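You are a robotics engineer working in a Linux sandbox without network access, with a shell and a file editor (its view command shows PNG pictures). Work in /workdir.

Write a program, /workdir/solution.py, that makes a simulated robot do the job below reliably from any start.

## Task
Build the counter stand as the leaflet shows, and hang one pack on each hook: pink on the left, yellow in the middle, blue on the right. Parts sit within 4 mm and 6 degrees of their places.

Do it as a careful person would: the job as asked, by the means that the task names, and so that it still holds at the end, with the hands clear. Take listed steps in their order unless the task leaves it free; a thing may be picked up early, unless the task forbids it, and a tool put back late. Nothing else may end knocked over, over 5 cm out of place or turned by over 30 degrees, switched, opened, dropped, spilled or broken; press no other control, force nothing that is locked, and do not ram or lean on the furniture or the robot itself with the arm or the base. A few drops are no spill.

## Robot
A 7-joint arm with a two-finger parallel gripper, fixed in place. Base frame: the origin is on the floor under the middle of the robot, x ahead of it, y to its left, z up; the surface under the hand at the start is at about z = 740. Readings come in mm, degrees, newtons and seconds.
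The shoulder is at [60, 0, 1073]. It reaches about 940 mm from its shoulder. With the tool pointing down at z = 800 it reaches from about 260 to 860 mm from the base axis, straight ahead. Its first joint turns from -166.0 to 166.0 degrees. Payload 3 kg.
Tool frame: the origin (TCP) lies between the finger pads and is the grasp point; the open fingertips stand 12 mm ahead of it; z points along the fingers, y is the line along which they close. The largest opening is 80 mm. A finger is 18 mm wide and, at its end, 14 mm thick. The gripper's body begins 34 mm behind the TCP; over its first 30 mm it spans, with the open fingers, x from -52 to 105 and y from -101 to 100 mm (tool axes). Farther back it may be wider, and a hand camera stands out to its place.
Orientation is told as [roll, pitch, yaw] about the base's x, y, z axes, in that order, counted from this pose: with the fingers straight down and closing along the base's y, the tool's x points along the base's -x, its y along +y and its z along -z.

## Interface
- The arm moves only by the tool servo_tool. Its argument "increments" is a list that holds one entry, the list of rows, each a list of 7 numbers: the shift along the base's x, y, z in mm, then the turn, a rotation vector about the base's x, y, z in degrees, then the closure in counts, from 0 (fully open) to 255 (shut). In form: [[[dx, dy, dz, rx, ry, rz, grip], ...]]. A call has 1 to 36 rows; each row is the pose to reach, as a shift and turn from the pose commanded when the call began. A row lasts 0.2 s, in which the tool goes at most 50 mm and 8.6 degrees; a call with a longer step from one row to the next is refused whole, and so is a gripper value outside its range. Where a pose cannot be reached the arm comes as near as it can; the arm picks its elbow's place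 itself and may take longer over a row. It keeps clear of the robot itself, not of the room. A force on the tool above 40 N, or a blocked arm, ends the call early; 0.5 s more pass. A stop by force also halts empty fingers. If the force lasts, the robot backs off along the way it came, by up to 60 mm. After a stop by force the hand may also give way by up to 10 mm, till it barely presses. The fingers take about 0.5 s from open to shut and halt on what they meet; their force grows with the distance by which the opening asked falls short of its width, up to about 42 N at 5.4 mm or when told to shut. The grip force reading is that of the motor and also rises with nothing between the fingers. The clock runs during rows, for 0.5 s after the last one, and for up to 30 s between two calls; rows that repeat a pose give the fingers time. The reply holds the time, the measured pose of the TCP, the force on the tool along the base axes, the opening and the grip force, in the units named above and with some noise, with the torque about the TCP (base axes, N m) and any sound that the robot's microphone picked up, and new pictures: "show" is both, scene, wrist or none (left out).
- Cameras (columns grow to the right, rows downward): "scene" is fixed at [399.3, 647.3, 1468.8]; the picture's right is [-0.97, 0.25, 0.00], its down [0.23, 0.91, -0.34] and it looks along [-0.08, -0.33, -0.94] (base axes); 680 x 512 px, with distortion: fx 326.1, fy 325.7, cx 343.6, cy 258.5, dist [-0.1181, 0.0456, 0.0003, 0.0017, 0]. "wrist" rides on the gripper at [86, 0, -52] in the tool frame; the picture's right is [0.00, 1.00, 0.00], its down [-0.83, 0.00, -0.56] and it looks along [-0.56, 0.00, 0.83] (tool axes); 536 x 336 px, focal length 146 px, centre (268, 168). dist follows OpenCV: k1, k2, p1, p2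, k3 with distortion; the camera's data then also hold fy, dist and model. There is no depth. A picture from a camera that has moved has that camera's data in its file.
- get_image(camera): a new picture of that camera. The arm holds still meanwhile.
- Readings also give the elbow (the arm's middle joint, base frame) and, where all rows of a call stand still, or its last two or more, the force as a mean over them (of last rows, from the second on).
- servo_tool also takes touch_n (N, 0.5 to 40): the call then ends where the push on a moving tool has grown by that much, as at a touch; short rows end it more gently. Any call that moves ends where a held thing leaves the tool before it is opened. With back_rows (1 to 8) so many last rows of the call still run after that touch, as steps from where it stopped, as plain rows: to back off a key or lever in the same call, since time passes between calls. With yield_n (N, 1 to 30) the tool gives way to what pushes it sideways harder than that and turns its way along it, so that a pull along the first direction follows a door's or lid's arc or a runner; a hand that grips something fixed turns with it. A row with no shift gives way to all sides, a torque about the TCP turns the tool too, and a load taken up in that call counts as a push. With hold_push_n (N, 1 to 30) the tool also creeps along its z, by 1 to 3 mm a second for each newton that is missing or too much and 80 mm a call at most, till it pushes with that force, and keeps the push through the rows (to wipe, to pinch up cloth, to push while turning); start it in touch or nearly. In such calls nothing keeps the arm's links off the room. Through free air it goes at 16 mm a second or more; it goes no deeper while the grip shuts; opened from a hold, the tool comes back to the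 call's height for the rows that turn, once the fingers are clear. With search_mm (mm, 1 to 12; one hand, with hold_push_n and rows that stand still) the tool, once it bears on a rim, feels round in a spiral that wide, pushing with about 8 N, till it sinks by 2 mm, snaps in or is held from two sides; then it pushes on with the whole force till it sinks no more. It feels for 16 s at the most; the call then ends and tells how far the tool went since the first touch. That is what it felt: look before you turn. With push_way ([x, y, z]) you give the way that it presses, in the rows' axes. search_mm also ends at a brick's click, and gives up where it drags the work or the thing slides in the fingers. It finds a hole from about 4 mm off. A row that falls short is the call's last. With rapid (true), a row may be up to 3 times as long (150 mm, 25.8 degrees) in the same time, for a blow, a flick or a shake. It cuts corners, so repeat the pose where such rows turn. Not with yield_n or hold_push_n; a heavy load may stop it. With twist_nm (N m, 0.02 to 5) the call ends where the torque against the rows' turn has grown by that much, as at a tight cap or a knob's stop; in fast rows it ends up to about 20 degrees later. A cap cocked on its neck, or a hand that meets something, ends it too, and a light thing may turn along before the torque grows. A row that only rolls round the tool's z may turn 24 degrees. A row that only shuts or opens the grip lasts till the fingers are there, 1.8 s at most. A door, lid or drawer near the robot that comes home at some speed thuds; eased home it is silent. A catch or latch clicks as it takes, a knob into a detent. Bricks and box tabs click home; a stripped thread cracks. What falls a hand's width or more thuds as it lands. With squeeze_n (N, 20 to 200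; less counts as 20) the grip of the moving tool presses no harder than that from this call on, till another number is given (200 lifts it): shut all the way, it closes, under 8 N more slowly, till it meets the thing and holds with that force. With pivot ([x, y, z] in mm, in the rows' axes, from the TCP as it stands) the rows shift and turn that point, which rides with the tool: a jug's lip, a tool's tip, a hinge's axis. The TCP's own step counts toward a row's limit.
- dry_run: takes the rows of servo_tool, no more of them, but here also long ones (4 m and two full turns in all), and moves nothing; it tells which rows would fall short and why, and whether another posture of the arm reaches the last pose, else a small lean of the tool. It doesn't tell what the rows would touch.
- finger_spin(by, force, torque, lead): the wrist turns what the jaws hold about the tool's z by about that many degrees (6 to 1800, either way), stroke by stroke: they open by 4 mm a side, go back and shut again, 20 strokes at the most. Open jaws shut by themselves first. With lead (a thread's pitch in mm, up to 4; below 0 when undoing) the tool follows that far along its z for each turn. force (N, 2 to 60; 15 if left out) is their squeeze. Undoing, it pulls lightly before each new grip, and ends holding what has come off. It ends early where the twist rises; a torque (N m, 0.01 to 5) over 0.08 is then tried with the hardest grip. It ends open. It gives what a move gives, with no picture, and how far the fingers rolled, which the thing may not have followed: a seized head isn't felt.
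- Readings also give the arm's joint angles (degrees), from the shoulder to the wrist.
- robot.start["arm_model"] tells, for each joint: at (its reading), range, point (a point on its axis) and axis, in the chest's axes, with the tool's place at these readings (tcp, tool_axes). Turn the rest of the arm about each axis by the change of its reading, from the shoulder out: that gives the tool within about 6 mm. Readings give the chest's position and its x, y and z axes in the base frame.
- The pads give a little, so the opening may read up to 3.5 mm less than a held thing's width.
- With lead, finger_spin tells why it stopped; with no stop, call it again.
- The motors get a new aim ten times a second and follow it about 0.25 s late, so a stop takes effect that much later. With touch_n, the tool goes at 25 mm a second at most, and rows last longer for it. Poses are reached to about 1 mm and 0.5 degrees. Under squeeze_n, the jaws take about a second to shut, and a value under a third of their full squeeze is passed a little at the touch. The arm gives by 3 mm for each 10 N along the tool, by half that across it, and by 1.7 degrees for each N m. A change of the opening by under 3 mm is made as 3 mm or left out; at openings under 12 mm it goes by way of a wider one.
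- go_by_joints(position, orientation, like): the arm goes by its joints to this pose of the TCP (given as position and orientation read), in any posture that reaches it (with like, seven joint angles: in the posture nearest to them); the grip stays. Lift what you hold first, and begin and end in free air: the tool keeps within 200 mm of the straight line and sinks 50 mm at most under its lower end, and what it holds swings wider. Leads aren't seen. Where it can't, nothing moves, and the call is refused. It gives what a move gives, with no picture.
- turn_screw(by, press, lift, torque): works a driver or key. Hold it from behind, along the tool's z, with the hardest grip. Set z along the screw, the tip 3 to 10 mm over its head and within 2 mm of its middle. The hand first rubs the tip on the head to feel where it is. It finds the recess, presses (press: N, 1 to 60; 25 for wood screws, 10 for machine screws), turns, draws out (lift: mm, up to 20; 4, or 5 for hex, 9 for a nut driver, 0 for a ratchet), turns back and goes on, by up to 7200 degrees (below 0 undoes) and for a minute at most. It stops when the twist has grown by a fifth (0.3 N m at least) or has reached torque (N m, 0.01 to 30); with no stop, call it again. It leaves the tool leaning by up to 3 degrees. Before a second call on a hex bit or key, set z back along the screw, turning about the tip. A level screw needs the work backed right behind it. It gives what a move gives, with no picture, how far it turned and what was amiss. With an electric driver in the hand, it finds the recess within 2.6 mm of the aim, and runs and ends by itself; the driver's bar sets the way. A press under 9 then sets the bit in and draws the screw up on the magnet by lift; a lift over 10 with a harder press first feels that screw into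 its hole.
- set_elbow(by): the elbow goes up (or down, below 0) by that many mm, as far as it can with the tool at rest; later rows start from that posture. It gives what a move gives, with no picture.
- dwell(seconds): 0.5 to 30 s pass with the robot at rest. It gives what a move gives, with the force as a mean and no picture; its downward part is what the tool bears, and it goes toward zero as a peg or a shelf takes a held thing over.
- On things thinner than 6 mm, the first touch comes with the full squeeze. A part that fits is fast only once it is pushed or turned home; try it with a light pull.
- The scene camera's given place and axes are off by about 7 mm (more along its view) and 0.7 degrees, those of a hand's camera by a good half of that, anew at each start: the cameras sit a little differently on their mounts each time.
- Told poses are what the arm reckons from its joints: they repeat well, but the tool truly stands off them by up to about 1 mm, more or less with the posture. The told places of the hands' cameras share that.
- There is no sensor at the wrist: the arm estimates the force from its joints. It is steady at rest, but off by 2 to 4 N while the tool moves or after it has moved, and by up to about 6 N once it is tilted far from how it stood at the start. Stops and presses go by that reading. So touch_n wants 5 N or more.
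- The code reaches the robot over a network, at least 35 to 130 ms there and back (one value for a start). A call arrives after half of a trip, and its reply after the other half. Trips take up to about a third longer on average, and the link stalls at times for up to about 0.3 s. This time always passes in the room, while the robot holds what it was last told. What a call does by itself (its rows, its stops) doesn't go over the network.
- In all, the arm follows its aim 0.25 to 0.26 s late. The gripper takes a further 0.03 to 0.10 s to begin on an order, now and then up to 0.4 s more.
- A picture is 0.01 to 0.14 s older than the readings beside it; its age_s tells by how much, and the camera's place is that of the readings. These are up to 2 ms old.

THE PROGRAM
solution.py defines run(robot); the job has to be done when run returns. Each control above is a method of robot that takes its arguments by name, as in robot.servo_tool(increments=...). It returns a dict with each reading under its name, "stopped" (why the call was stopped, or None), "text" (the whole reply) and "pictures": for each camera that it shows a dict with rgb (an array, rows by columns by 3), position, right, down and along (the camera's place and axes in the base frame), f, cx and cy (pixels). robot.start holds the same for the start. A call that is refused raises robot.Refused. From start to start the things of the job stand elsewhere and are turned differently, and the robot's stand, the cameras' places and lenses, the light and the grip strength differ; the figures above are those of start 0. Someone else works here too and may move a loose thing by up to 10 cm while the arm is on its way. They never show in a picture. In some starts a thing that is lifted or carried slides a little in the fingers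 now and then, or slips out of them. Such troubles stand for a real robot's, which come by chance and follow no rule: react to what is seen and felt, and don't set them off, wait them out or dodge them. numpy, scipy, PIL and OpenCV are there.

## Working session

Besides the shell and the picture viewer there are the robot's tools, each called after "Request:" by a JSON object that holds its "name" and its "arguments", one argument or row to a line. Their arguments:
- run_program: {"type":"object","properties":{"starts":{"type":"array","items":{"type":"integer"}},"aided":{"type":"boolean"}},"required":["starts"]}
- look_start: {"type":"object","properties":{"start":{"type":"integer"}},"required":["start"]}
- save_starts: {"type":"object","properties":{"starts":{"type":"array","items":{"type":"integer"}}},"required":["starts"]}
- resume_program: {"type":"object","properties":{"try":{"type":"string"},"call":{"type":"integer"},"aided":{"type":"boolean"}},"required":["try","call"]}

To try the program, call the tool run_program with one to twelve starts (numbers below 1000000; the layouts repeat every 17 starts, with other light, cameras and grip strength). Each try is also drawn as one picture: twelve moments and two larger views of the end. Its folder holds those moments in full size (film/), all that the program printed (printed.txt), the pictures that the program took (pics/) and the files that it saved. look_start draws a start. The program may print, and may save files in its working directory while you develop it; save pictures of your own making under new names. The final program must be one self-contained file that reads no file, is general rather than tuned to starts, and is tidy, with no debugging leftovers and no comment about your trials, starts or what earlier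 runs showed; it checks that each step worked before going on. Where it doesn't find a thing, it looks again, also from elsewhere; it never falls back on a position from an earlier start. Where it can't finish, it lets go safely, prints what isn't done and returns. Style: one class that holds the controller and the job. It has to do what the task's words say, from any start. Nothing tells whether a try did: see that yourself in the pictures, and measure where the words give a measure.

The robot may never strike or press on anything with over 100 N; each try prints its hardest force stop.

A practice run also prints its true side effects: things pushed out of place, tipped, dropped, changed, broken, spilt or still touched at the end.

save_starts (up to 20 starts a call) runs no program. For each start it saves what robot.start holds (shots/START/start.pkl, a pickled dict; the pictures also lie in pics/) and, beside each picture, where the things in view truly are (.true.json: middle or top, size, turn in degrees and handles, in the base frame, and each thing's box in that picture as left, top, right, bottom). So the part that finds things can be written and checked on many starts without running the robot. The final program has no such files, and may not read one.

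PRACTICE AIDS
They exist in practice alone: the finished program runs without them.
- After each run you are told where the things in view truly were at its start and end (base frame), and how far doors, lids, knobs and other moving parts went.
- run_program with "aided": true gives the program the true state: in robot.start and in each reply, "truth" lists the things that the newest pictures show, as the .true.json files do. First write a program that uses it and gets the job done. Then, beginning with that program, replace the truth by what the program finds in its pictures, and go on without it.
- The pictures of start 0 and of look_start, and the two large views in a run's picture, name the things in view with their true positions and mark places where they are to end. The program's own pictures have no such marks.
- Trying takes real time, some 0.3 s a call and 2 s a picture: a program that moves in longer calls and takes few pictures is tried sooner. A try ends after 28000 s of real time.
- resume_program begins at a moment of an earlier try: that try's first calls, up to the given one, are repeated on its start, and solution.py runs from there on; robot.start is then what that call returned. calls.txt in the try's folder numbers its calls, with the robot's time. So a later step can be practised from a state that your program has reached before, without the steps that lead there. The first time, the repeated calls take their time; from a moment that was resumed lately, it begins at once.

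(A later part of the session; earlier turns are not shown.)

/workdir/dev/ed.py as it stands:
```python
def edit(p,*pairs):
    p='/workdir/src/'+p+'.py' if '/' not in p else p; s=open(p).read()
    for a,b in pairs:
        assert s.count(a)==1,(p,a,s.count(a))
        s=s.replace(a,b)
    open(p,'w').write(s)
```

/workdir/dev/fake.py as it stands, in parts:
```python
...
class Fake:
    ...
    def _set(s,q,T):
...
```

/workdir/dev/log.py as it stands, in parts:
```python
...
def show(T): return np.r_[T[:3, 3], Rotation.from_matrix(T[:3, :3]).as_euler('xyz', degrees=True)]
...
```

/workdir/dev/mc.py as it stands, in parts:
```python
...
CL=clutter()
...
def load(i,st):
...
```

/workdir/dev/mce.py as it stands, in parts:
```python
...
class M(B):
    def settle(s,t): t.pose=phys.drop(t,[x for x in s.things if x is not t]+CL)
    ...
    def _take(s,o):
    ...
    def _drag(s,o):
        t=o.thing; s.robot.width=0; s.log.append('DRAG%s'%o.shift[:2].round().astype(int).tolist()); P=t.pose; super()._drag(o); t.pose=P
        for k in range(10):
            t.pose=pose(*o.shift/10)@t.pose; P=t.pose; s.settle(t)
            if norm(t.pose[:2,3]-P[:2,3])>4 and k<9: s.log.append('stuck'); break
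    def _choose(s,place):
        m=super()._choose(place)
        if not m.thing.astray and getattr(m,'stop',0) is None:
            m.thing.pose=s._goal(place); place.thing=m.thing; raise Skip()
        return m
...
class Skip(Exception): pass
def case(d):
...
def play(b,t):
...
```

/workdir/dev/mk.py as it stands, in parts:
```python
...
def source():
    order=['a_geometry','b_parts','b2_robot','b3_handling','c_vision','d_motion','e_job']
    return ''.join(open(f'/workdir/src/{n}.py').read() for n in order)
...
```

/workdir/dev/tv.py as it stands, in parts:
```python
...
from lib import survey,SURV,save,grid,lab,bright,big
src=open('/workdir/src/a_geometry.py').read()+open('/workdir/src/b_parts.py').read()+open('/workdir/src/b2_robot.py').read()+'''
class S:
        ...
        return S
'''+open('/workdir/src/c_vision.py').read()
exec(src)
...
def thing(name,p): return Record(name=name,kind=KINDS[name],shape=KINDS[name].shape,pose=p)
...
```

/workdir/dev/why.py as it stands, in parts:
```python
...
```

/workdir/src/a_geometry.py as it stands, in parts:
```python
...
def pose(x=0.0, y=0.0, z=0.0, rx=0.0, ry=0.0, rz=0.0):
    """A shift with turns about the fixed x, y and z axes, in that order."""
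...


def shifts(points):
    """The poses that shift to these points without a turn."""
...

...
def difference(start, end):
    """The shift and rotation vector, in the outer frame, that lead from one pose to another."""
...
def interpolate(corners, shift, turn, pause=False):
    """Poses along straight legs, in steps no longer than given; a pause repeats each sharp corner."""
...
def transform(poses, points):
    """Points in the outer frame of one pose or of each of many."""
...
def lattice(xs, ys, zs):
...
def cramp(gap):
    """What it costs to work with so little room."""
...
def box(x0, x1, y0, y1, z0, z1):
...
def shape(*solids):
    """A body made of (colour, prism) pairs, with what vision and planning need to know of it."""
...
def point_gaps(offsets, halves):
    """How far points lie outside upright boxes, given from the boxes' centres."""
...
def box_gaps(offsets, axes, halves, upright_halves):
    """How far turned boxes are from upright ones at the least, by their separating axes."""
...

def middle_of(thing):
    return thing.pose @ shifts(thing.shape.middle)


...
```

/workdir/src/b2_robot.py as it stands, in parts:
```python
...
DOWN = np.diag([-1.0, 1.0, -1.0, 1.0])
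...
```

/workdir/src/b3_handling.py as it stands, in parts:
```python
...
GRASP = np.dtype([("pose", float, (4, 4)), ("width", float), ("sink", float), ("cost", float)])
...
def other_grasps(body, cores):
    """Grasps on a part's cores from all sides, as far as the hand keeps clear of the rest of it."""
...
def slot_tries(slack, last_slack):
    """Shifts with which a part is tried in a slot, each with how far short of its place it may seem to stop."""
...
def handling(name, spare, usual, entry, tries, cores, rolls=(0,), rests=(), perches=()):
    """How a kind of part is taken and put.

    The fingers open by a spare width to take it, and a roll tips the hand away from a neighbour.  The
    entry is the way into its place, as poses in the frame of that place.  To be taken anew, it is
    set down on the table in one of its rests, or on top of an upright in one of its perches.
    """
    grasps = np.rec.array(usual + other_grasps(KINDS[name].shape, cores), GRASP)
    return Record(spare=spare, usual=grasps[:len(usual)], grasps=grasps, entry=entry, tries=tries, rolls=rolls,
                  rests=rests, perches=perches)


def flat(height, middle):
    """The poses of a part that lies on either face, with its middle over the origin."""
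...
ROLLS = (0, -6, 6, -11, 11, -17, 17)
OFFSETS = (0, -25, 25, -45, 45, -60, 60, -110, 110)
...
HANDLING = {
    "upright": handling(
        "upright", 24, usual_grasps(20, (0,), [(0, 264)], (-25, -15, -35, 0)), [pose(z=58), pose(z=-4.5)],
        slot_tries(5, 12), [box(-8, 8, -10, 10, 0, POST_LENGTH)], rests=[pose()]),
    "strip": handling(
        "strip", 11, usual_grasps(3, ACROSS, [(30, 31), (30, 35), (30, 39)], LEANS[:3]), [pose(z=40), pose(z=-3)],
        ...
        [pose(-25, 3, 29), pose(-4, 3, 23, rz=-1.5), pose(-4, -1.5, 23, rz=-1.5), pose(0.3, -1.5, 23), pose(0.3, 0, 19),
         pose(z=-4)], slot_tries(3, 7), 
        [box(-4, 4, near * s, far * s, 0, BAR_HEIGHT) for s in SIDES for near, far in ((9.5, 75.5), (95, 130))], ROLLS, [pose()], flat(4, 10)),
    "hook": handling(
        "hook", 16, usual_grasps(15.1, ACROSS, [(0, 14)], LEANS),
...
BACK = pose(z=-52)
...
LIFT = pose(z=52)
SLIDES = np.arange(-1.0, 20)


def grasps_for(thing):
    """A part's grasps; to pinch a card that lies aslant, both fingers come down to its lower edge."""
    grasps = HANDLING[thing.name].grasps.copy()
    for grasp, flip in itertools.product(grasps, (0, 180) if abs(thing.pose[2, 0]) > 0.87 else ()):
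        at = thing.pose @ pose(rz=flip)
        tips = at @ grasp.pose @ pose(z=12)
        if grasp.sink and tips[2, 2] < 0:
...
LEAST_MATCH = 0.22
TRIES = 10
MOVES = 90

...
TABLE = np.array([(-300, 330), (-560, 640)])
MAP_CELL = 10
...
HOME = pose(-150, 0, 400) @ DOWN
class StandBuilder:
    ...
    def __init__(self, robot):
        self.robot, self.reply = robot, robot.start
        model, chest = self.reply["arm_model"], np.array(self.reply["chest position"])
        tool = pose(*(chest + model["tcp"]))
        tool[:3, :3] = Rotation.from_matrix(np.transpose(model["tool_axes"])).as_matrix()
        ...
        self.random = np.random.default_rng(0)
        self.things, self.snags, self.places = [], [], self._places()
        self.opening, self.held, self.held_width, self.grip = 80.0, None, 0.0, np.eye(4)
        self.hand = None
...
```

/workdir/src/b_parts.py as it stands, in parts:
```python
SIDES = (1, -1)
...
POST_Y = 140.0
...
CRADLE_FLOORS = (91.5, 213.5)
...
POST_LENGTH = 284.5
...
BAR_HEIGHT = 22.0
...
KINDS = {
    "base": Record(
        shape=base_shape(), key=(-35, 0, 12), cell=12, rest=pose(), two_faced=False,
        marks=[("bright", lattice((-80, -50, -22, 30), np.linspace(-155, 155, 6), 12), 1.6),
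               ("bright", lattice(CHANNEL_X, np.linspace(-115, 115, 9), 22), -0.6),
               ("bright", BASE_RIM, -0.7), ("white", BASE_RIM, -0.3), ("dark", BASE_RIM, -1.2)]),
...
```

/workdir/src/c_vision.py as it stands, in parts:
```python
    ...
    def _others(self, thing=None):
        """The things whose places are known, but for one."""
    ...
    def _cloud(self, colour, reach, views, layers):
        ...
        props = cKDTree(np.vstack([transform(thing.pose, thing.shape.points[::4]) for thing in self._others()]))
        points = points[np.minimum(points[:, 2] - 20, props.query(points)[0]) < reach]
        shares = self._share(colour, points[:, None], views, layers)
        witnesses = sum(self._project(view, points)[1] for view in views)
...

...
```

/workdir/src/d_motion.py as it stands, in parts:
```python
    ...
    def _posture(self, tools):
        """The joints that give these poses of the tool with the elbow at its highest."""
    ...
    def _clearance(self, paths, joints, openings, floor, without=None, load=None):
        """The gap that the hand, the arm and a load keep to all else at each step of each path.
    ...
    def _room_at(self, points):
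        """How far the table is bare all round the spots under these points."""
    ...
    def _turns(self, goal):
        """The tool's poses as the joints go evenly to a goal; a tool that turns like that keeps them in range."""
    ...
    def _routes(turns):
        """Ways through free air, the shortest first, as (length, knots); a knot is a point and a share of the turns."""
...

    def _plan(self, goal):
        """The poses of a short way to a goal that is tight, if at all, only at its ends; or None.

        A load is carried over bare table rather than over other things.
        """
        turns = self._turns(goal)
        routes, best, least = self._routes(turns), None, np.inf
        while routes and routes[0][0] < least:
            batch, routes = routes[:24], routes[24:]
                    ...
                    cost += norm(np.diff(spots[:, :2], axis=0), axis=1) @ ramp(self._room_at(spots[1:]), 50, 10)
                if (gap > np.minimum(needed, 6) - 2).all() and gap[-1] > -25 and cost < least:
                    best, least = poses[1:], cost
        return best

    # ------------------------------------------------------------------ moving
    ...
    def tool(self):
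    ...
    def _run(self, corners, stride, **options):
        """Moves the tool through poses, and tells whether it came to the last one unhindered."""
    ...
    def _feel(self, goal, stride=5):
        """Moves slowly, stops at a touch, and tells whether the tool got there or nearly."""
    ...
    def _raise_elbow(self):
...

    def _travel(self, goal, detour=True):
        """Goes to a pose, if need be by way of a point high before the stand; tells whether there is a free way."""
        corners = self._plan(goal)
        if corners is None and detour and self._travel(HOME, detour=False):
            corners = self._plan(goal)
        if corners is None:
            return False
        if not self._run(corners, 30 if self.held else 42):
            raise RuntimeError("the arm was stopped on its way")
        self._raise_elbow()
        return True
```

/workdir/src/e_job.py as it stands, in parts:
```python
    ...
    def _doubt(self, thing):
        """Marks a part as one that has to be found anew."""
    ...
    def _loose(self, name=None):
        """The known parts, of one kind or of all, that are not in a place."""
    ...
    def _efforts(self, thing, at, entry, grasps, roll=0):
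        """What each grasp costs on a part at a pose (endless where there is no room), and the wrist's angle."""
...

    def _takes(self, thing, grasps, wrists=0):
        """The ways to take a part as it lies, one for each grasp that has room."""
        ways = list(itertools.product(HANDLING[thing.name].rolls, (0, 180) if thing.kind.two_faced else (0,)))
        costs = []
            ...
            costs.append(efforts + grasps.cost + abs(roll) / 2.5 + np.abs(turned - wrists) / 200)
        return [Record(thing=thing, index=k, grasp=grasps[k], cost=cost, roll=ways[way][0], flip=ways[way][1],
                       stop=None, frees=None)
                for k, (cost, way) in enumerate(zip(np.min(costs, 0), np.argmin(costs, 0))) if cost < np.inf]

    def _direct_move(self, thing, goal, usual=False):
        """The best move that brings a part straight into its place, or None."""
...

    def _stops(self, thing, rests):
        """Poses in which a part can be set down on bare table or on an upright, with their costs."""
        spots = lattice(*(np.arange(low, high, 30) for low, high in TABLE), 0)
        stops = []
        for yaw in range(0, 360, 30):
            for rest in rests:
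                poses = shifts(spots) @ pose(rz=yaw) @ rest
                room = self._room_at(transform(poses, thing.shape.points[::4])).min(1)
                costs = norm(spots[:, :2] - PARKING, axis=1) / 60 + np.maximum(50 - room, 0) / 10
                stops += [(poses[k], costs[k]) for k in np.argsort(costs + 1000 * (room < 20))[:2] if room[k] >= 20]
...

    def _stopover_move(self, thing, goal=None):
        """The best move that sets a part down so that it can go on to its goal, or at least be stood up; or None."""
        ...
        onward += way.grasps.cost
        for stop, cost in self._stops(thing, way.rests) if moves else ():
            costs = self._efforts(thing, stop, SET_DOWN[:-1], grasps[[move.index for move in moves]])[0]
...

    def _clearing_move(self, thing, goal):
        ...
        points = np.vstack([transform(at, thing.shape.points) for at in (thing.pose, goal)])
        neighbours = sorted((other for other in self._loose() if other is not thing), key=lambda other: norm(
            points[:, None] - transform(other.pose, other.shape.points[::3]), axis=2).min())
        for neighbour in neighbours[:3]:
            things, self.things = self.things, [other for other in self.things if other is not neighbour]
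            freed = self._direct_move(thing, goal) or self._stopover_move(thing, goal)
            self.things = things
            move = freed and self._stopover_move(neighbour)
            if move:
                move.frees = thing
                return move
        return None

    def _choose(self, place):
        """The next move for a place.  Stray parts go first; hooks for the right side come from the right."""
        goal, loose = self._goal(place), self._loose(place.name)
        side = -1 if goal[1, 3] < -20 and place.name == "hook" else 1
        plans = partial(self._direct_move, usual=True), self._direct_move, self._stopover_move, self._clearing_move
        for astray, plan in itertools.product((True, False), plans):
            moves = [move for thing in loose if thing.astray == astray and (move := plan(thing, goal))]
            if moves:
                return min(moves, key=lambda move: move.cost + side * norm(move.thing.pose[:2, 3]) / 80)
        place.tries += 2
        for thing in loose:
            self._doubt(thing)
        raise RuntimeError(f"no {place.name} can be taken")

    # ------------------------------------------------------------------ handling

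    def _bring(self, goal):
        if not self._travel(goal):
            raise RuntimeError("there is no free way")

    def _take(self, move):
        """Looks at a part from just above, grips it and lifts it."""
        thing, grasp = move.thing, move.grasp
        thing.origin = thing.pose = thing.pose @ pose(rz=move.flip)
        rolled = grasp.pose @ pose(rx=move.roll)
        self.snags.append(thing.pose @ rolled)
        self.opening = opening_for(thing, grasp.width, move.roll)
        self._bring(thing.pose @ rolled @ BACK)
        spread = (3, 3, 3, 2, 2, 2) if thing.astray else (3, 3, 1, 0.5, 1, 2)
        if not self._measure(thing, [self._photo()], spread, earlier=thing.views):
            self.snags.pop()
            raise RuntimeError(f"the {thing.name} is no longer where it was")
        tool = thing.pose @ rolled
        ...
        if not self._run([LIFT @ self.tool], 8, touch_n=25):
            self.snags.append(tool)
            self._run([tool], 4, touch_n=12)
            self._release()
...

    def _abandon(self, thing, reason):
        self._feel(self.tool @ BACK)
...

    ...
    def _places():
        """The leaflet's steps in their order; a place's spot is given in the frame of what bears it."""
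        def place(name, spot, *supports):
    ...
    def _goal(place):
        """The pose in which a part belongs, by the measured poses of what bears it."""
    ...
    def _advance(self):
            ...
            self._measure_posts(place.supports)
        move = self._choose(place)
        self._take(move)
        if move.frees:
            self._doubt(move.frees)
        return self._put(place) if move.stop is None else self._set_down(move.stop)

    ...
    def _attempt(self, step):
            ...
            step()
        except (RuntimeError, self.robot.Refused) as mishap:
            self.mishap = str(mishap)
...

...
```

```bash
cd /workdir/dev; cp -r ../src src_v2; cat /tmp/base2.txt | cut -c1-3 | sort | uniq -c; ./py <<'E'
from ed import edit
edit('a_geometry',
('''def middle_of(thing):''','''def separation(thing, poses, others):
    """The least gap between a thing at each of these poses and other things; below 0 they meet."""
    gaps, halves = np.zeros(len(poses)), thing.shape.halves
    for other in others:
        boxes = inv(other.pose) @ poses[:, None] @ shifts(thing.shape.centres)
        offsets = boxes[:, :, None, :3, 3] - other.shape.centres
        step, part, solid = np.nonzero(point_gaps(offsets, other.shape.halves) < norm(halves, axis=1)[:, None])
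        np.minimum.at(gaps, step, box_gaps(offsets[step, part, solid], boxes[step, part, :3, :3], halves[part],
                                           other.shape.halves[solid]))
    return gaps


def top_over(thing, spot):
    """The highest point of a thing over a spot inside it."""
    line = transform(thing.pose, spot[None]) + lattice(0, 0, range(100))
    gaps = point_gaps(transform(inv(thing.pose), line)[:, None] - thing.shape.centres, thing.shape.halves)
    return line[np.flatnonzero(gaps.min(1) < 0.5)[-1]]


def middle_of(thing):'''))
edit('b3_handling',
('''    set down on the table in one of its rests, or on top of an upright in one of its perches.
    """
    grasps = np.rec.array(usual + other_grasps(KINDS[name].shape, cores), GRASP)
    return Record(spare=spare, usual=grasps[:len(usual)], grasps=grasps, entry=entry, tries=tries, rolls=rolls,
                  rests=rests, perches=perches)
''','''    set down on the table in one of its rests, or on top of an upright in one of its perches.  To be
    dragged, it is pressed at one of its spots.
    """
    grasps = np.rec.array(usual + other_grasps(KINDS[name].shape, cores), GRASP)
    spots = [core.mean(0) + offset * np.eye(3)[np.ptp(core, axis=0).argmax()]
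             for core in cores for offset in OFFSETS if abs(offset) < np.ptp(core, axis=0).max() / 2 - 6]
    return Record(spare=spare, usual=grasps[:len(usual)], grasps=grasps, entry=entry, tries=tries, rolls=rolls,
                  rests=rests, perches=perches, spots=spots)
'''),
('''[box(-8, 8, -10, 10, 0, POST_LENGTH)], rests=[pose()]),''','''[box(-8, 8, -10, 10, 0, POST_LENGTH)],
        rests=[pose(), flat(8, 142)[0], *(pose(z=10, rx=90 * s) @ pose(z=-142) for s in SIDES)]),'''),
('''         pose(z=-4)], slot_tries(3, 7), 
        [box(-4, 4, near * s, far * s, 0, BAR_HEIGHT) for s in SIDES for near, far in ((9.5, 75.5), (95, 130))], ROLLS, [pose()], flat(4, 10)),''',
'''         pose(z=-4)], slot_tries(3, 7),
        [box(-4, 4, near * s, far * s, 0, BAR_HEIGHT) for s in SIDES for near, far in ((9.5, 75.5), (95, 130))],
        ROLLS, [pose()], flat(4, 10)),'''),
('''SLIDES = np.arange(-1.0, 20)
''','''SLIDES = np.arange(-1.0, 20)

# Poses of the tool whose shut fingertips touch the origin, and shifts by which a part may be dragged.
PRESSES = np.array([pose(ry=pitch, rz=yaw) @ DOWN @ pose(x=9 * np.sign(pitch), z=-12)
                    for yaw in range(0, 360, 30) for pitch in (0, 20, -20, 45)])
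DRAGS = np.array([pose(rz=yaw)[:3, 0] * length for yaw in range(0, 360, 30) for length in (20, 45, 80, 130)])
STRAINED = 17.0
HOPELESS = 45.0
'''),
('TRIES = 10\nMOVES = 90','TRIES = 16\nMOVES = 110'),
('self.things, self.snags, self.places = [], [], self._places()','self.things, self.snags, self.dragged, self.places = [], [], [], self._places()'))
edit('d_motion',
('''    def _plan(self, goal):
        """The poses of a short way to a goal that is tight, if at all, only at its ends; or None.

        A load is carried over bare table rather than over other things.
        """
        turns = self._turns(goal)
        routes, best, least = self._routes(turns), None, np.inf
''','''    def _cheapest(self, routes, turns, leeway):
        """The poses of a short and roomy route that is tight, if at all, only at its ends; or None.

        A load is carried over bare table rather than over other things.
        """
        best, least = None, np.inf
'''),
('''(gap > np.minimum(needed, 6) - 2).all() and gap[-1] > -25 and cost < least:
                    best, least = poses[1:], cost
        return best
''','''(gap > np.minimum(needed, 6) - leeway).all() and gap[-1] > -23 - leeway and cost < least:
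                    best, least = poses[1:], cost
        return best

    def _plan(self, goal):
        turns = self._turns(goal)
        return self._cheapest(self._routes(turns), turns, 2)

    def _way_out(self):
        """The poses of the roomiest way that leads to one side and then up into free air."""
        here, sides = np.r_[self.tool[:3, 3], 0], range(-120, 121, 40)
        routes = [(norm(step), np.array([here, here + (*step, 0), (*here[:2] + step[:2], max(here[2], 430), 1)]))
                  for step in sorted(lattice(sides, sides, (0, 40)), key=norm)]
        return self._cheapest(routes, np.array([self.tool] * 2), np.inf)
'''),
('''    def _travel(self, goal, detour=True):
        """Goes to a pose, if need be by way of a point high before the stand; tells whether there is a free way."""
        corners = self._plan(goal)
        if corners is None and detour and self._travel(HOME, detour=False):
            corners = self._plan(goal)
        if corners is None:
            return False
        if not self._run(corners, 30 if self.held else 42):
            raise RuntimeError("the arm was stopped on its way")
        self._raise_elbow()
        return True''','''    def _go(self, corners, **options):
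        if not self._run(corners, 30 if self.held else 42, **options):
            raise RuntimeError("the arm was stopped on its way")
        self._raise_elbow()

    def _travel(self, goal):
        """Goes to a pose, if need be by way of a point high before the stand; tells whether there is a free way."""
        for _ in range(3):
            if corners := self._plan(goal):
                self._go(corners)
                return True
            if norm(difference(self.tool, HOME)) < 5:
                break
            if corners := self._plan(HOME):
                self._go(corners)
            else:
                self._go(self._way_out(), touch_n=12)
        return False'''))
edit('c_vision',
('''        points = points[np.minimum(points[:, 2] - 20, props.query(points)[0]) < reach]
''','''        points = np.vstack([points[np.minimum(points[:, 2] - 20, props.query(points)[0]) < reach], np.zeros(3)])
'''))
edit('e_job',
('''    def _takes(self, thing, grasps, wrists=0):
        """The ways to take a part as it lies, one for each grasp that has room."""
''','''    def _can_shift(self, thing, shift):
        """Whether a part runs into nothing as it is shifted."""
        gaps = separation(thing, shifts(np.linspace((0, 0, 0), shift, 14)) @ thing.pose, self._others(thing))
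        return gaps.min() > gaps[0] - 3.5

    def _takes(self, thing, grasps, wrists=0):
        """The ways to take a part as it lies, one for each grasp that has room."""
        if not self._can_shift(thing, LIFT[:3, 3]):
            return []
'''),
('''        return [Record(thing=thing, index=k, grasp=grasps[k], cost=cost, roll=ways[way][0], flip=ways[way][1],
                       stop=None, frees=None)
''','''        return [Record(thing=thing, index=k, grasp=grasps[k], strain=cost, cost=cost, roll=ways[way][0],
                       flip=ways[way][1], stop=None, shift=None, frees=None)
'''),
('''    def _stopover_move(self, thing, goal=None):''','''    def _stopover_move(self, thing, goal=None, avoid=None):'''),
('''        for stop, cost in self._stops(thing, way.rests) if moves else ():''','''        for stop, cost in self._stops(thing, way.rests, avoid) if moves else ():'''),
('''    def _stops(self, thing, rests):
        """Poses in which a part can be set down on bare table or on an upright, with their costs."""
        spots = lattice(*(np.arange(low, high, 30) for low, high in TABLE), 0)
        stops = []
        for yaw in range(0, 360, 30):
            for rest in rests:
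                poses = shifts(spots) @ pose(rz=yaw) @ rest
                room = self._room_at(transform(poses, thing.shape.points[::4])).min(1)
''','''    def _stops(self, thing, rests, avoid=None):
        """Poses in which a part can be set down on bare table or on an upright, with their costs."""
        spots = lattice(*(np.arange(low, high, 30) for low, high in TABLE), 0)
        taken = cKDTree(np.vstack([transform(other.pose, other.shape.points) for other in self._others(thing)]))
        stops = []
        for yaw in range(0, 360, 30):
            for rest in rests:
                poses = shifts(spots) @ pose(rz=yaw) @ rest
                points = transform(poses, thing.shape.points[::4])
                room = np.minimum(self._room_at(points), taken.query(points, distance_upper_bound=50)[0]).min(1)
                if avoid is not None:
                    room = np.minimum(room, cKDTree(avoid).query(points)[0].min(1) - 110)
'''),
('''        neighbours = sorted((other for other in self._loose() if other is not thing), key=lambda other: norm(
            points[:, None] - transform(other.pose, other.shape.points[::3]), axis=2).min())
        for neighbour in neighbours[:3]:
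            things, self.things = self.things, [other for other in self.things if other is not neighbour]
            freed = self._direct_move(thing, goal) or self._stopover_move(thing, goal)
            self.things = things
            move = freed and self._stopover_move(neighbour)
            if move:
                move.frees = thing
                return move
        return None

    def _choose(self, place):
        """The next move for a place.  Stray parts go first; hooks for the right side come from the right."""
        goal, loose = self._goal(place), self._loose(place.name)
        side = -1 if goal[1, 3] < -20 and place.name == "hook" else 1
        plans = partial(self._direct_move, usual=True), self._direct_move, self._stopover_move, self._clearing_move
        for astray, plan in itertools.product((True, False), plans):
            moves = [move for thing in loose if thing.astray == astray and (move := plan(thing, goal))]
            if moves:
                return min(moves, key=lambda move: move.cost + side * norm(move.thing.pose[:2, 3]) / 80)
        place.tries += 2
''','''        neighbours = sorted((other for other in self._loose() if other is not thing), key=lambda other: norm(
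            points[:, None] - transform(other.pose, other.shape.points[::3]), axis=2).min())
        things = self.things
        for count in range(1, min(len(neighbours), 4) + 1):
            self.things = [other for other in things if all(other is not gone for gone in neighbours[:count])]
            freed = self._direct_move(thing, goal) or self._stopover_move(thing, goal)
            self.things = things
            for neighbour in neighbours[count - 1::-1] if freed else ():
                if move := self._stopover_move(neighbour, avoid=points):
                    move.frees = thing
                    return move
        return None

    def _press_costs(self, thing, tools, shift):
        """What it costs to press on a part with the tool at each of these poses and to drag it."""
        back = interpolate([np.eye(4), BACK], 26, 7)
        slide = shifts(np.linspace((0, 0, 0), shift, 2 + int(norm(shift) / 20)))
        paths = np.concatenate([tools[:, None] @ back[::-1], slide @ tools[:, None], slide[-1] @ tools[:, None] @ back], 1)
        gaps = self._clearance(paths, self._posture(paths[:, 0]), 0, 0, thing).min(1)
        levers = norm(tools[:, :2, 3] - middle_of(thing)[:2, 3], axis=1)
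        return np.where(gaps > -1, cramp(gaps) + levers / 40 + 8 * (1 + tools[:, 2, 2]), np.inf)

    def _drag_move(self, thing):
        """The best move that presses on a part and drags it to where it is easier to take, or None."""
        start, middle, moves = thing.pose, middle_of(thing)[:3, 3], []
        tops = np.array([top_over(thing, spot) for spot in HANDLING[thing.name].spots])
        tools = (shifts(tops)[:, None] @ PRESSES).reshape(-1, 4, 4)
        costs = self._press_costs(thing, tools, np.zeros(3))
        tools = tools[np.argsort(costs + 6 * self.random.random(len(costs)))[:min(30, np.isfinite(costs).sum())]]
        for shift in DRAGS if len(tools) else ():
            inwards = norm((middle + shift)[:2]) < max(norm(middle[:2]), POST_Y)
            if (inwards or self._room_at(middle + shift) >= 30) and self._can_shift(thing, shift):
                costs = self._press_costs(thing, tools, shift)
                room = np.minimum(self._room_at(transform(start, thing.shape.points) + shift), 50).mean()
                repeats = sum(np.exp(-(norm(middle + shift - end) / 40) ** 2) for end in self.dragged)
                moves.append(Record(thing=thing, tool=tools[costs.argmin()], shift=shift, strain=HOPELESS,
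                                    cost=costs.min() + norm(shift) / 40 - room / 6 + 15 * repeats))
        moves = sorted((move for move in moves if move.cost < np.inf), key=lambda move: move.cost)[:16]
        for move in moves:
            thing.pose = pose(*move.shift) @ start
            move.strain = min([HOPELESS, *(take.strain for take in self._takes(thing, grasps_for(thing)))])
        thing.pose = start
        return min(moves, key=lambda move: move.cost + move.strain, default=None)

    def _easy_move(self, thing, goal):
        """The move that brings a part on; one that lies awkwardly is dragged first, if that promises to help."""
        move = self._direct_move(thing, goal) or self._stopover_move(thing, goal)
        strain = min(move.strain + 4 * len(self.snags), HOPELESS) if move else HOPELESS
        drag = self._drag_move(thing) if strain > STRAINED else None
        return drag if drag and drag.strain < strain - 5 else move

    def _choose(self, place):
        """The next move for a place.  Stray parts go first; hooks for the right side come from the right."""
        goal, loose = self._goal(place), self._loose(place.name)
        strays, ready = ([thing for thing in loose if thing.astray == astray] for astray in (True, False))
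        side = -1 if goal[1, 3] < -20 and place.name == "hook" else 1
        usual = partial(self._direct_move, usual=True)
        for things, plan in [*itertools.product((strays, ready), (usual, self._easy_move)),
                             (loose, self._clearing_move), (strays, lambda thing, _: self._drag_move(thing))]:
            if moves := [move for thing in things if (move := plan(thing, goal))]:
                return min(moves, key=lambda move: move.cost + side * norm(move.thing.pose[:2, 3] * (3, 1)) / 80)
        place.tries += 4
'''),
('''    def _abandon(self, thing, reason):''','''    def _drag(self, move):
        """Presses on a part with the shut fingers and drags it along."""
        thing, self.opening = move.thing, 0
        self.dragged.append(middle_of(thing)[:3, 3] + move.shift)
        self._bring(move.tool @ BACK)
        self._doubt(thing)
        if self._feel(move.tool @ pose(z=-15)) and not self._feel(pose(z=-10) @ move.tool, 1):
            self._run([pose(*move.shift) @ self.tool], 5, hold_push_n=6, push_way=[0, 0, -1], touch_n=18)
        thing.pose = pose(*(self.tool - move.tool)[:2, 3]) @ thing.pose
        self._feel(self.tool @ BACK, 8)
        self.snags = []

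    def _abandon(self, thing, reason):'''),
('''        self.snags.pop()
        off = difference''','''        snags, self.snags = self.snags[:-1], []
        off = difference'''),
('''            self.snags.append(tool)
''','''            self.snags = [*snags, tool]
'''),
('''        move = self._choose(place)
        self._take(move)
''','''        move = self._choose(place)
        if move.shift is not None:
            return self._drag(move)
        self._take(move)
'''),
('except (RuntimeError, self.robot.Refused) as mishap:','except (RuntimeError, ValueError, self.robot.Refused) as mishap:'))
edit('/workdir/dev/mce.py',('''place.thing=m.thing; raise Skip()''','''place.thing=m.thing; s.reply=s.robot._set(s._posture(HOME[None])[0],HOME); raise Skip()'''),
("super()._drag(o); t.pose=P","s._feel=lambda g,stride=5:s._run([g],stride) and stride!=1; super()._drag(o); del s._feel; t.pose=P"))
E
OMP_NUM_THREADS=1 timeout 560 python3 mce.py 1 0 0 1 4 8 9 10 11 12 13 14 17 22 23 26 31 34
```

```text
      2 BAD
      8 OK 
OK  1 upright#0 L7 [73,-51,14] -x0 DRAG[20,0] DRAG[0,80] DRAG[40,69] up:16(t0) ->[-210,10,0] up:1(t25) 29s
OK  4 strip#2 L7 [-76,3,20] -x17 DRAG[130,0] stuck DRAG[69,-40] st:17(t0s) ->[9,155,300] st:0(t90) 109s
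OK  8 hook#4 L7 [-44,-188,13] -y15 ho:40(t34) ->[0,-137,306] !6 ho:13(t68) 15s
OK  9 hook#4 L7 [62,-82,15] -y30 DRAG[45,0] ho:24(t0) ->[0,-137,306] NOWAY NOWAY ho:10(t22) 17s
OK  10 hook#5 L7 [-170,-352,104] +y54 ho:35(t56) ->[-208,7,7] ho:16(t68) 12s
OK  11 hook#5 L7 [-103,91,33] -z39 DRAG[-80,0] stuck DRAG[-65,-113] stuck DRAG[-40,69] stuck DRAG[-113,-65] stuck DRAG[-113,65] ho:31(t30) ->[-2,-143,306] ho:16(t68) 34s
OK  12 hook#6 L7 [-37,-257,44] +z36 DRAG[-113,65] stuck DRAG[0,20] DRAG[-17,10] stuck ho:10(t45) !6 DRAG[-22,39] bl:6 ->[37,-140,306] ho:30(t0) ->[3,142,306] ho:8(t90) bl:9(t 40s
OK  13 hook#6 L7 [-86,-264,7] -y4 ho:25(t4) ->[3,142,306] ho:6(t90) 9s
OK  14 blue#7 L7 [-113,-163,19] -x20 DRAG[-65,113] stuck bl:27(t31s) ->[0,103,306] bl:9(t90) 11s
OK  17 pink#8 L7 [-111,-157,20] -x23 DRAG[-80,0] pi:23(t0s) ->[37,-140,306] pi:9(t90) NOWAY 12s
BAD 22 hook#11 L7 [-70,-407,9] -y0 pi:6 ->[37,-140,306] ho:34(t0) ->[-2,143,306] DRAG[80,0] stuck [no hook] [no hook] 30s
OK  23 hook#11 L7 [-70,-410,16] -z7 DRAG[0,130] stuck bl:6 ->[37,-140,306] ho:23(t24) ->[0,143,306] ho:8(t68) bl:9(t90) 26s
OK  26 hook#13 L7 [-31,-217,55] +z7 ho:4(t37) NOWAY NOWAY 3s
BAD 31 pink#15 L7 [-31,168,30] -x40 DRAG[-130,0] stuck [no pink] [no pink] 13s
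OK  34 header#17 L7 [-76,429,12] -x18 [met] [met] DRAG[0,45] he:18(t0s) ->[30,-122,300] he:2(t90) 28s
```

```bash
cd /workdir/dev; cat /tmp/base2.txt | cut -c1-3 | sort | uniq -c; tail -3 /tmp/base2.txt; pkill -f "mce.py 2"; ./py <<'E'
from ed import edit
edit('/workdir/dev/mce.py',('''            t.pose=pose(*o.shift/10)@t.pose; P=t.pose; s.settle(t)
            if norm(t.pose[:2,3]-P[:2,3])>4 and k<9: s.log.append('stuck'); break''','''            g=separation(t,np.array([t.pose,pose(*o.shift/10,)@t.pose,pose(*o.shift/10+(0,0,2))@t.pose]),[x for x in s.things if x is not t]+CL)
            if g[1:].max()<g[0]-1: s.log.append('stuck%d'%k); break
            t.pose=pose(*o.shift/10)@t.pose; s.settle(t)'''))
E
./py <<'E'
from why import *
import cProfile,pstats
D=pickle.load(open('/tmp/drops_1.pkl','rb'))
b,t=case(D[4]); t.sure=t.astray=True
print({n:len(h.grasps) for n,h in HANDLING.items()},{n:len(h.spots) for n,h in HANDLING.items()})
p=cProfile.Profile(); p.enable(); m=b._drag_move(t); p.disable(); pstats.Stats(p).sort_stats('cumtime').print_stats(14)
E
```

```text
     13 BAD
     34 OK 
OK  48 hook#5 L12 [-44,-269,31] +z36 ho:16(t36) ->[-180,10,18] ho:2(t19) 9s
OK  49 hook#5 L12 [-139,41,34] -x0 ho:22(t0) ->[-208,13,7] ho:16(t68) 10s
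BAD 50 hook#6 L12 [-143,-104,13] +y24 [no hook] [no hook] 12s
{'upright': 413, 'strip': 370, 'bar': 492, 'hook': 214, 'header': 340, 'pink': 214, 'yellow': 214, 'blue': 214} {'upright': 9, 'strip': 9, 'bar': 8, 'hook': 2, 'header': 9, 'pink': 3, 'yellow': 3, 'blue': 3}
         5886751 function calls (5858015 primitive calls) in 34.503 seconds

   Ordered by: cumulative time
   List reduced from 201 to 14 due to restriction <14>

   ncalls  tottime  percall  cumtime  percall filename:lineno(function)
        1    0.002    0.002   34.503   34.503 <string>:1483(_drag_move)
       16    0.011    0.001   32.309    2.019 <string>:1391(_takes)
      224    0.122    0.001   32.170    0.144 <string>:1372(_efforts)
      247    4.528    0.018   27.088    0.110 <string>:1029(_clearance)
    10691    4.768    0.000    9.441    0.001 <string>:177(box_gaps)
    19345    2.528    0.000    7.457    0.000 <string>:172(point_gaps)
    85751    6.377    0.000    6.377    0.000 {method 'reduce' of 'numpy.ufunc' objects}
      247    0.214    0.001    6.117    0.025 <string>:1014(_posture)
      494    1.111    0.002    5.969    0.012 <string>:995(_follow)
     8685    2.575    0.000    2.581    0.000 <string>:89(transform)
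     5552    1.527    0.000    2.415    0.000 <string>:982(_chain)
     5753    0.808    0.000    1.403    0.000 <string>:51(difference)
```

```bash
cd /workdir/dev; ./py <<'E'
from ed import edit
edit('e_job',
('''        moves = sorted((move for move in moves if move.cost < np.inf), key=lambda move: move.cost)[:16]
        for move in moves:
            thing.pose = pose(*move.shift) @ start
            move.strain = min([HOPELESS, *(take.strain for take in self._takes(thing, grasps_for(thing)))])
        thing.pose = start
        return min(moves, key=lambda move: move.cost + move.strain, default=None)
''','''        return min(moves, key=lambda move: move.cost + move.strain, default=None)
'''),
('''        start, middle, moves = thing.pose, middle_of(thing)[:3, 3], []
''','''        grasps, middle, moves = grasps_for(thing), middle_of(thing)[:3, 3], []
'''),
('''            if (inwards or self._room_at(middle + shift) >= 30) and self._can_shift(thing, shift):
                costs = self._press_costs(thing, tools, shift)
                room = np.minimum(self._room_at(transform(start, thing.shape.points) + shift), 50).mean()
                repeats = sum(np.exp(-(norm(middle + shift - end) / 40) ** 2) for end in self.dragged)
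                moves.append(Record(thing=thing, tool=tools[costs.argmin()], shift=shift, strain=HOPELESS,
                                    cost=costs.min() + norm(shift) / 40 - room / 6 + 15 * repeats))
''','''            if not (inwards or self._room_at(middle + shift) >= 30) or not self._can_shift(thing, thing.pose, shift):
                continue
            costs, end = self._press_costs(thing, tools, shift), pose(*shift) @ thing.pose
            if costs.min() < np.inf:
                strains = self._efforts(thing, end, [LIFT], grasps)[0] + grasps.cost
                strain = min(strains.min(), HOPELESS) if self._can_shift(thing, end, LIFT[:3, 3]) else HOPELESS
                room = np.minimum(self._room_at(transform(end, thing.shape.points)), 50).mean()
                repeats = sum(np.exp(-(norm(middle + shift - aim) / 40) ** 2) for aim in self.dragged)
                moves.append(Record(thing=thing, tool=tools[costs.argmin()], shift=shift, strain=strain,
                                    cost=costs.min() + norm(shift) / 40 - room / 6 + 15 * repeats))
'''),
('''    def _can_shift(self, thing, shift):
        """Whether a part runs into nothing as it is shifted."""
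        gaps = separation(thing, shifts(np.linspace((0, 0, 0), shift, 14)) @ thing.pose, self._others(thing))''',
'''    def _can_shift(self, thing, start, shift):
        """Whether a part runs into nothing as it is shifted from a pose."""
        gaps = separation(thing, shifts(np.linspace((0, 0, 0), shift, 14)) @ start, self._others(thing))'''),
('if not self._can_shift(thing, LIFT[:3, 3]):\n            return []','if not self._can_shift(thing, thing.pose, LIFT[:3, 3]):\n            return []'))
E
export OMP_NUM_THREADS=1; python3 mce.py 2 0 108 > /tmp/n1.txt 2>&1 &
cd /workdir/dev; ./py <<'E'
from why import *
D=pickle.load(open('/tmp/drops_1.pkl','rb'))
class X(M):
    def _easy_move(s,t,goal):
        tk=s._takes(t,grasps_for(t)); d=s._direct_move(t,goal); so=s._stopover_move(t,goal)
        m=super()._easy_move(t,goal)
        print('  ',t.name,show(middle_of(t)).round(),'takes',len(tk),'%.0f'%min([99]+[x.cost for x in tk]),'direct',d and '%.0f/%.0f'%(d.strain,d.cost),'stop',so and '%.0f/%.0f'%(so.strain,so.cost),'->',m and m.shift is not None and (m.shift.round(),round(m.strain),round(m.cost)))
        return m
for k in (1,22,31,11):
    b,t=case(D[k]); b.__class__=X; print(k,show(inv(b.frame)@shifts(b.arm.points[1]))[:3]); play(b,t); print(b.log)
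E
```

```text
1 [-647.7   57.6  333.1]
   upright [ 73. -51.  14. -93.  90.  -3.] takes 0 99 direct None stop None -> (array([20.,  0.,  0.]), 14, -7)
   upright [ 93. -51.  14. -92.  90.  -2.] takes 76 14 direct 21/29 stop 14/15 -> (array([ 0., 80.,  0.]), 14, -6)
   upright [ 93.  29.  14. -91.  90.  -1.] takes 90 14 direct 24/31 stop 14/15 -> (array([40., 69.,  0.]), 15, -5)
   upright [133.  99.  14. -91.  90.  -0.] takes 46 15 direct None stop 15/16 -> False
['DRAG[20, 0]', 'DRAG[0, 80]', 'DRAG[40, 69]', 'up:16(t0)', '->[-210, 10, 0]', 'up:1(t25)']
22 [-647.7   57.6  333.1]
   hook [ -70. -407.    9.  -90.   -0.  -20.] takes 0 99 direct None stop None -> None
   hook [ -70. -407.    9.  -90.   -0.  -20.] takes 0 99 direct None stop None -> None
   hook [ -70. -407.    9.  -90.   -0.  -20.] takes 0 99 direct None stop None -> None
   hook [ -70. -407.    9.  -90.   -0.  -20.] takes 1 9 direct None stop 9/34 -> False
   hook [ -1. 142. 333.  60.  90.   0.] takes 51 6 direct 18/19 stop 13/14 -> (array([113., -65.,   0.]), 6, -4)
   hook [  32.  153.   15. -114.  -27.  -89.] takes 0 99 direct None stop None -> None
   hook [  32.  153.   15. -114.  -27.  -89.] takes 0 99 direct None stop None -> None
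['pi:6', '->[37, -140, 306]', 'ho:34(t0)', '->[-2, 143, 306]', 'DRAG[113, -65]', 'stuck1', '[no hook can be taken]', '[no hook can be taken]']
31 [-647.7   57.6  333.1]
   pink [ -31.  168.   30. -109.   50.  -53.] takes 0 99 direct None stop None -> (array([-130.,    0.,    0.]), 15, 0)
   pink [-66. 162.  20.  29.  90.  82.] takes 2 31 direct None stop 31/45 -> False
   pink [-66. 162.  20.  29.  90.  82.] takes 2 41 direct None stop 41/55 -> False
   pink [-66. 162.  20.  29.  90.  82.] takes 2 51 direct None stop 51/65 -> False
   pink [-66. 162.  20.  29.  90.  82.] takes 2 61 direct None stop 61/75 -> False
   pink [-66. 162.  20.  29.  90.  82.] takes 2 71 direct None stop 71/85 -> False
   pink [-66. 162.  20.  29.  90.  82.] takes 2 81 direct None stop 81/95 -> False
   pink [-66. 162.  20.  29.  90.  82.] takes 2 91 direct None stop 91/105 -> False
   pink [-66. 162.  20.  29.  90.  82.] takes 2 99 direct None stop 101/115 -> False
   pink [-66. 162.  20.  29.  90.  82.] takes 2 99 direct None stop 111/125 -> False
   pink [-66. 162.  20.  29.  90.  82.] takes 2 99 direct None stop 121/135 -> False
   pink [-66. 162.  20.  29.  90.  82.] takes 2 99 direct None stop 131/145 -> False
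   pink [-66. 162.  20.  29.  90.  82.] takes 2 99 direct None stop 141/155 -> False
   pink [-66. 162.  20.  29.  90.  82.] takes 2 99 direct None stop 151/165 -> False
   pink [-66. 162.  20.  29.  90.  82.] takes 2 99 direct None stop 161/175 -> False
   pink [-66. 162.  20.  29.  90.  82.] takes 2 99 direct None stop 171/185 -> False
['DRAG[-130, 0]', 'stuck3', '[met]', '[met]', '[met]', '[met]', '[met]', '[met]', '[met]', '[met]', '[met]', '[met]', '[met]', '[met]', '[met]', '[met]', '[met]']
11 [-647.7   57.6  333.1]
   hook [-103.   91.   33. -150.   27. -170.] takes 0 99 direct None stop None -> (array([-45.,   0.,   0.]), 6, -5)
   hook [-135.  105.   11. -180.  -18. -136.] takes 3 17 direct None stop None -> (array([-40.,  69.,   0.]), 6, -5)
   hook [-174.  176.    6. -180.  -30. -135.] takes 24 9 direct None stop 9/31 -> False
   hook [  -1. -142.  333.  -60.   90.    0.] takes 55 6 direct 8/16 stop 11/15 -> False
['DRAG[-45, 0]', 'DRAG[-40, 69]', 'ho:31(t30)', '->[-2, -143, 306]', 'ho:16(t68)']
```

```bash
cd /workdir/dev; pkill -f "mce.py 2"; ./py <<'E'
from ed import edit
edit('e_job',
('''        move = self._direct_move(thing, goal) or self._stopover_move(thing, goal)
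        strain = min(move.strain + 4 * len(self.snags), HOPELESS) if move else HOPELESS
        drag = self._drag_move(thing) if strain > STRAINED else None
        return drag if drag and drag.strain < strain - 5 else move
''','''        moves = [self._direct_move(thing, goal)]
        if not moves[0] or moves[0].strain > STRAINED:
            moves.append(self._stopover_move(thing, goal))
        moves = [move for move in moves if move]
        strain = min([HOPELESS, *(move.strain + 4 * len(self.snags) for move in moves)])
        if strain > STRAINED and thing.pose[2, 3] < CRADLE_FLOORS[0]:
            drag = self._drag_move(thing)
            if drag and drag.strain < strain - 5:
                return drag
        return min(moves, key=lambda move: move.cost + 10 * (move.stop is not None), default=None)
'''),
('''            inwards = norm((middle + shift)[:2]) < max(norm(middle[:2]), POST_Y)
            if not (inwards or self._room_at(middle + shift) >= 30) or not self._can_shift(thing, thing.pose, shift):
                continue
''','''            margin = cv2.pointPolygonTest(table, (middle + shift)[:2], True)
            if margin < 50 or not self._can_shift(thing, thing.pose, shift):
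                continue
'''),
('''        for shift in DRAGS if len(tools) else ():
''','''        table = cv2.convexHull(np.float32(np.argwhere(self.room) * MAP_CELL + TABLE[:, 0]))
        for shift in DRAGS if len(tools) else ():
'''))
E
export OMP_NUM_THREADS=1; python3 mce.py 2 0 108 > /tmp/n1.txt 2>&1 & python3 mce.py 2 108 216 > /tmp/n2.txt 2>&1 & sleep 570; cat /tmp/n1.txt /tmp/n2.txt | cut -c1-3 | sort | uniq -c;  grep -h "^BAD\|^OFF\|Error" /tmp/n1.txt /tmp/n2.txt
```

```text
      3 BAD
     46 OK 
BAD 14 blue#7 L4 [-72,-87,72] +z11 DRAG[-10,17] [no blue] [no blue] 16s
BAD 135 hook#12 L1 [-75,-219,7] -z28 DRAG[-10,-17] !2 DRAG[-65,113] stuck2 DRAG[-65,113] stuck0 DRAG[-17,10] stuck7 DRAG[23,-39] DRAG[10,-17] DRAG[0,-130] DRAG[0,-45] DRAG[45 125s
BAD 137 hook#13 L1 [-22,-195,7] +y5 DRAG[10,-17] !5 stuck1 DRAG[10,-17] stuck0 DRAG[10,-17] stuck0 DRAG[10,-17] stuck0 DRAG[10,-17] stuck0 DRAG[10,-17] stuck0 DRAG[10,-17] st 113s
```

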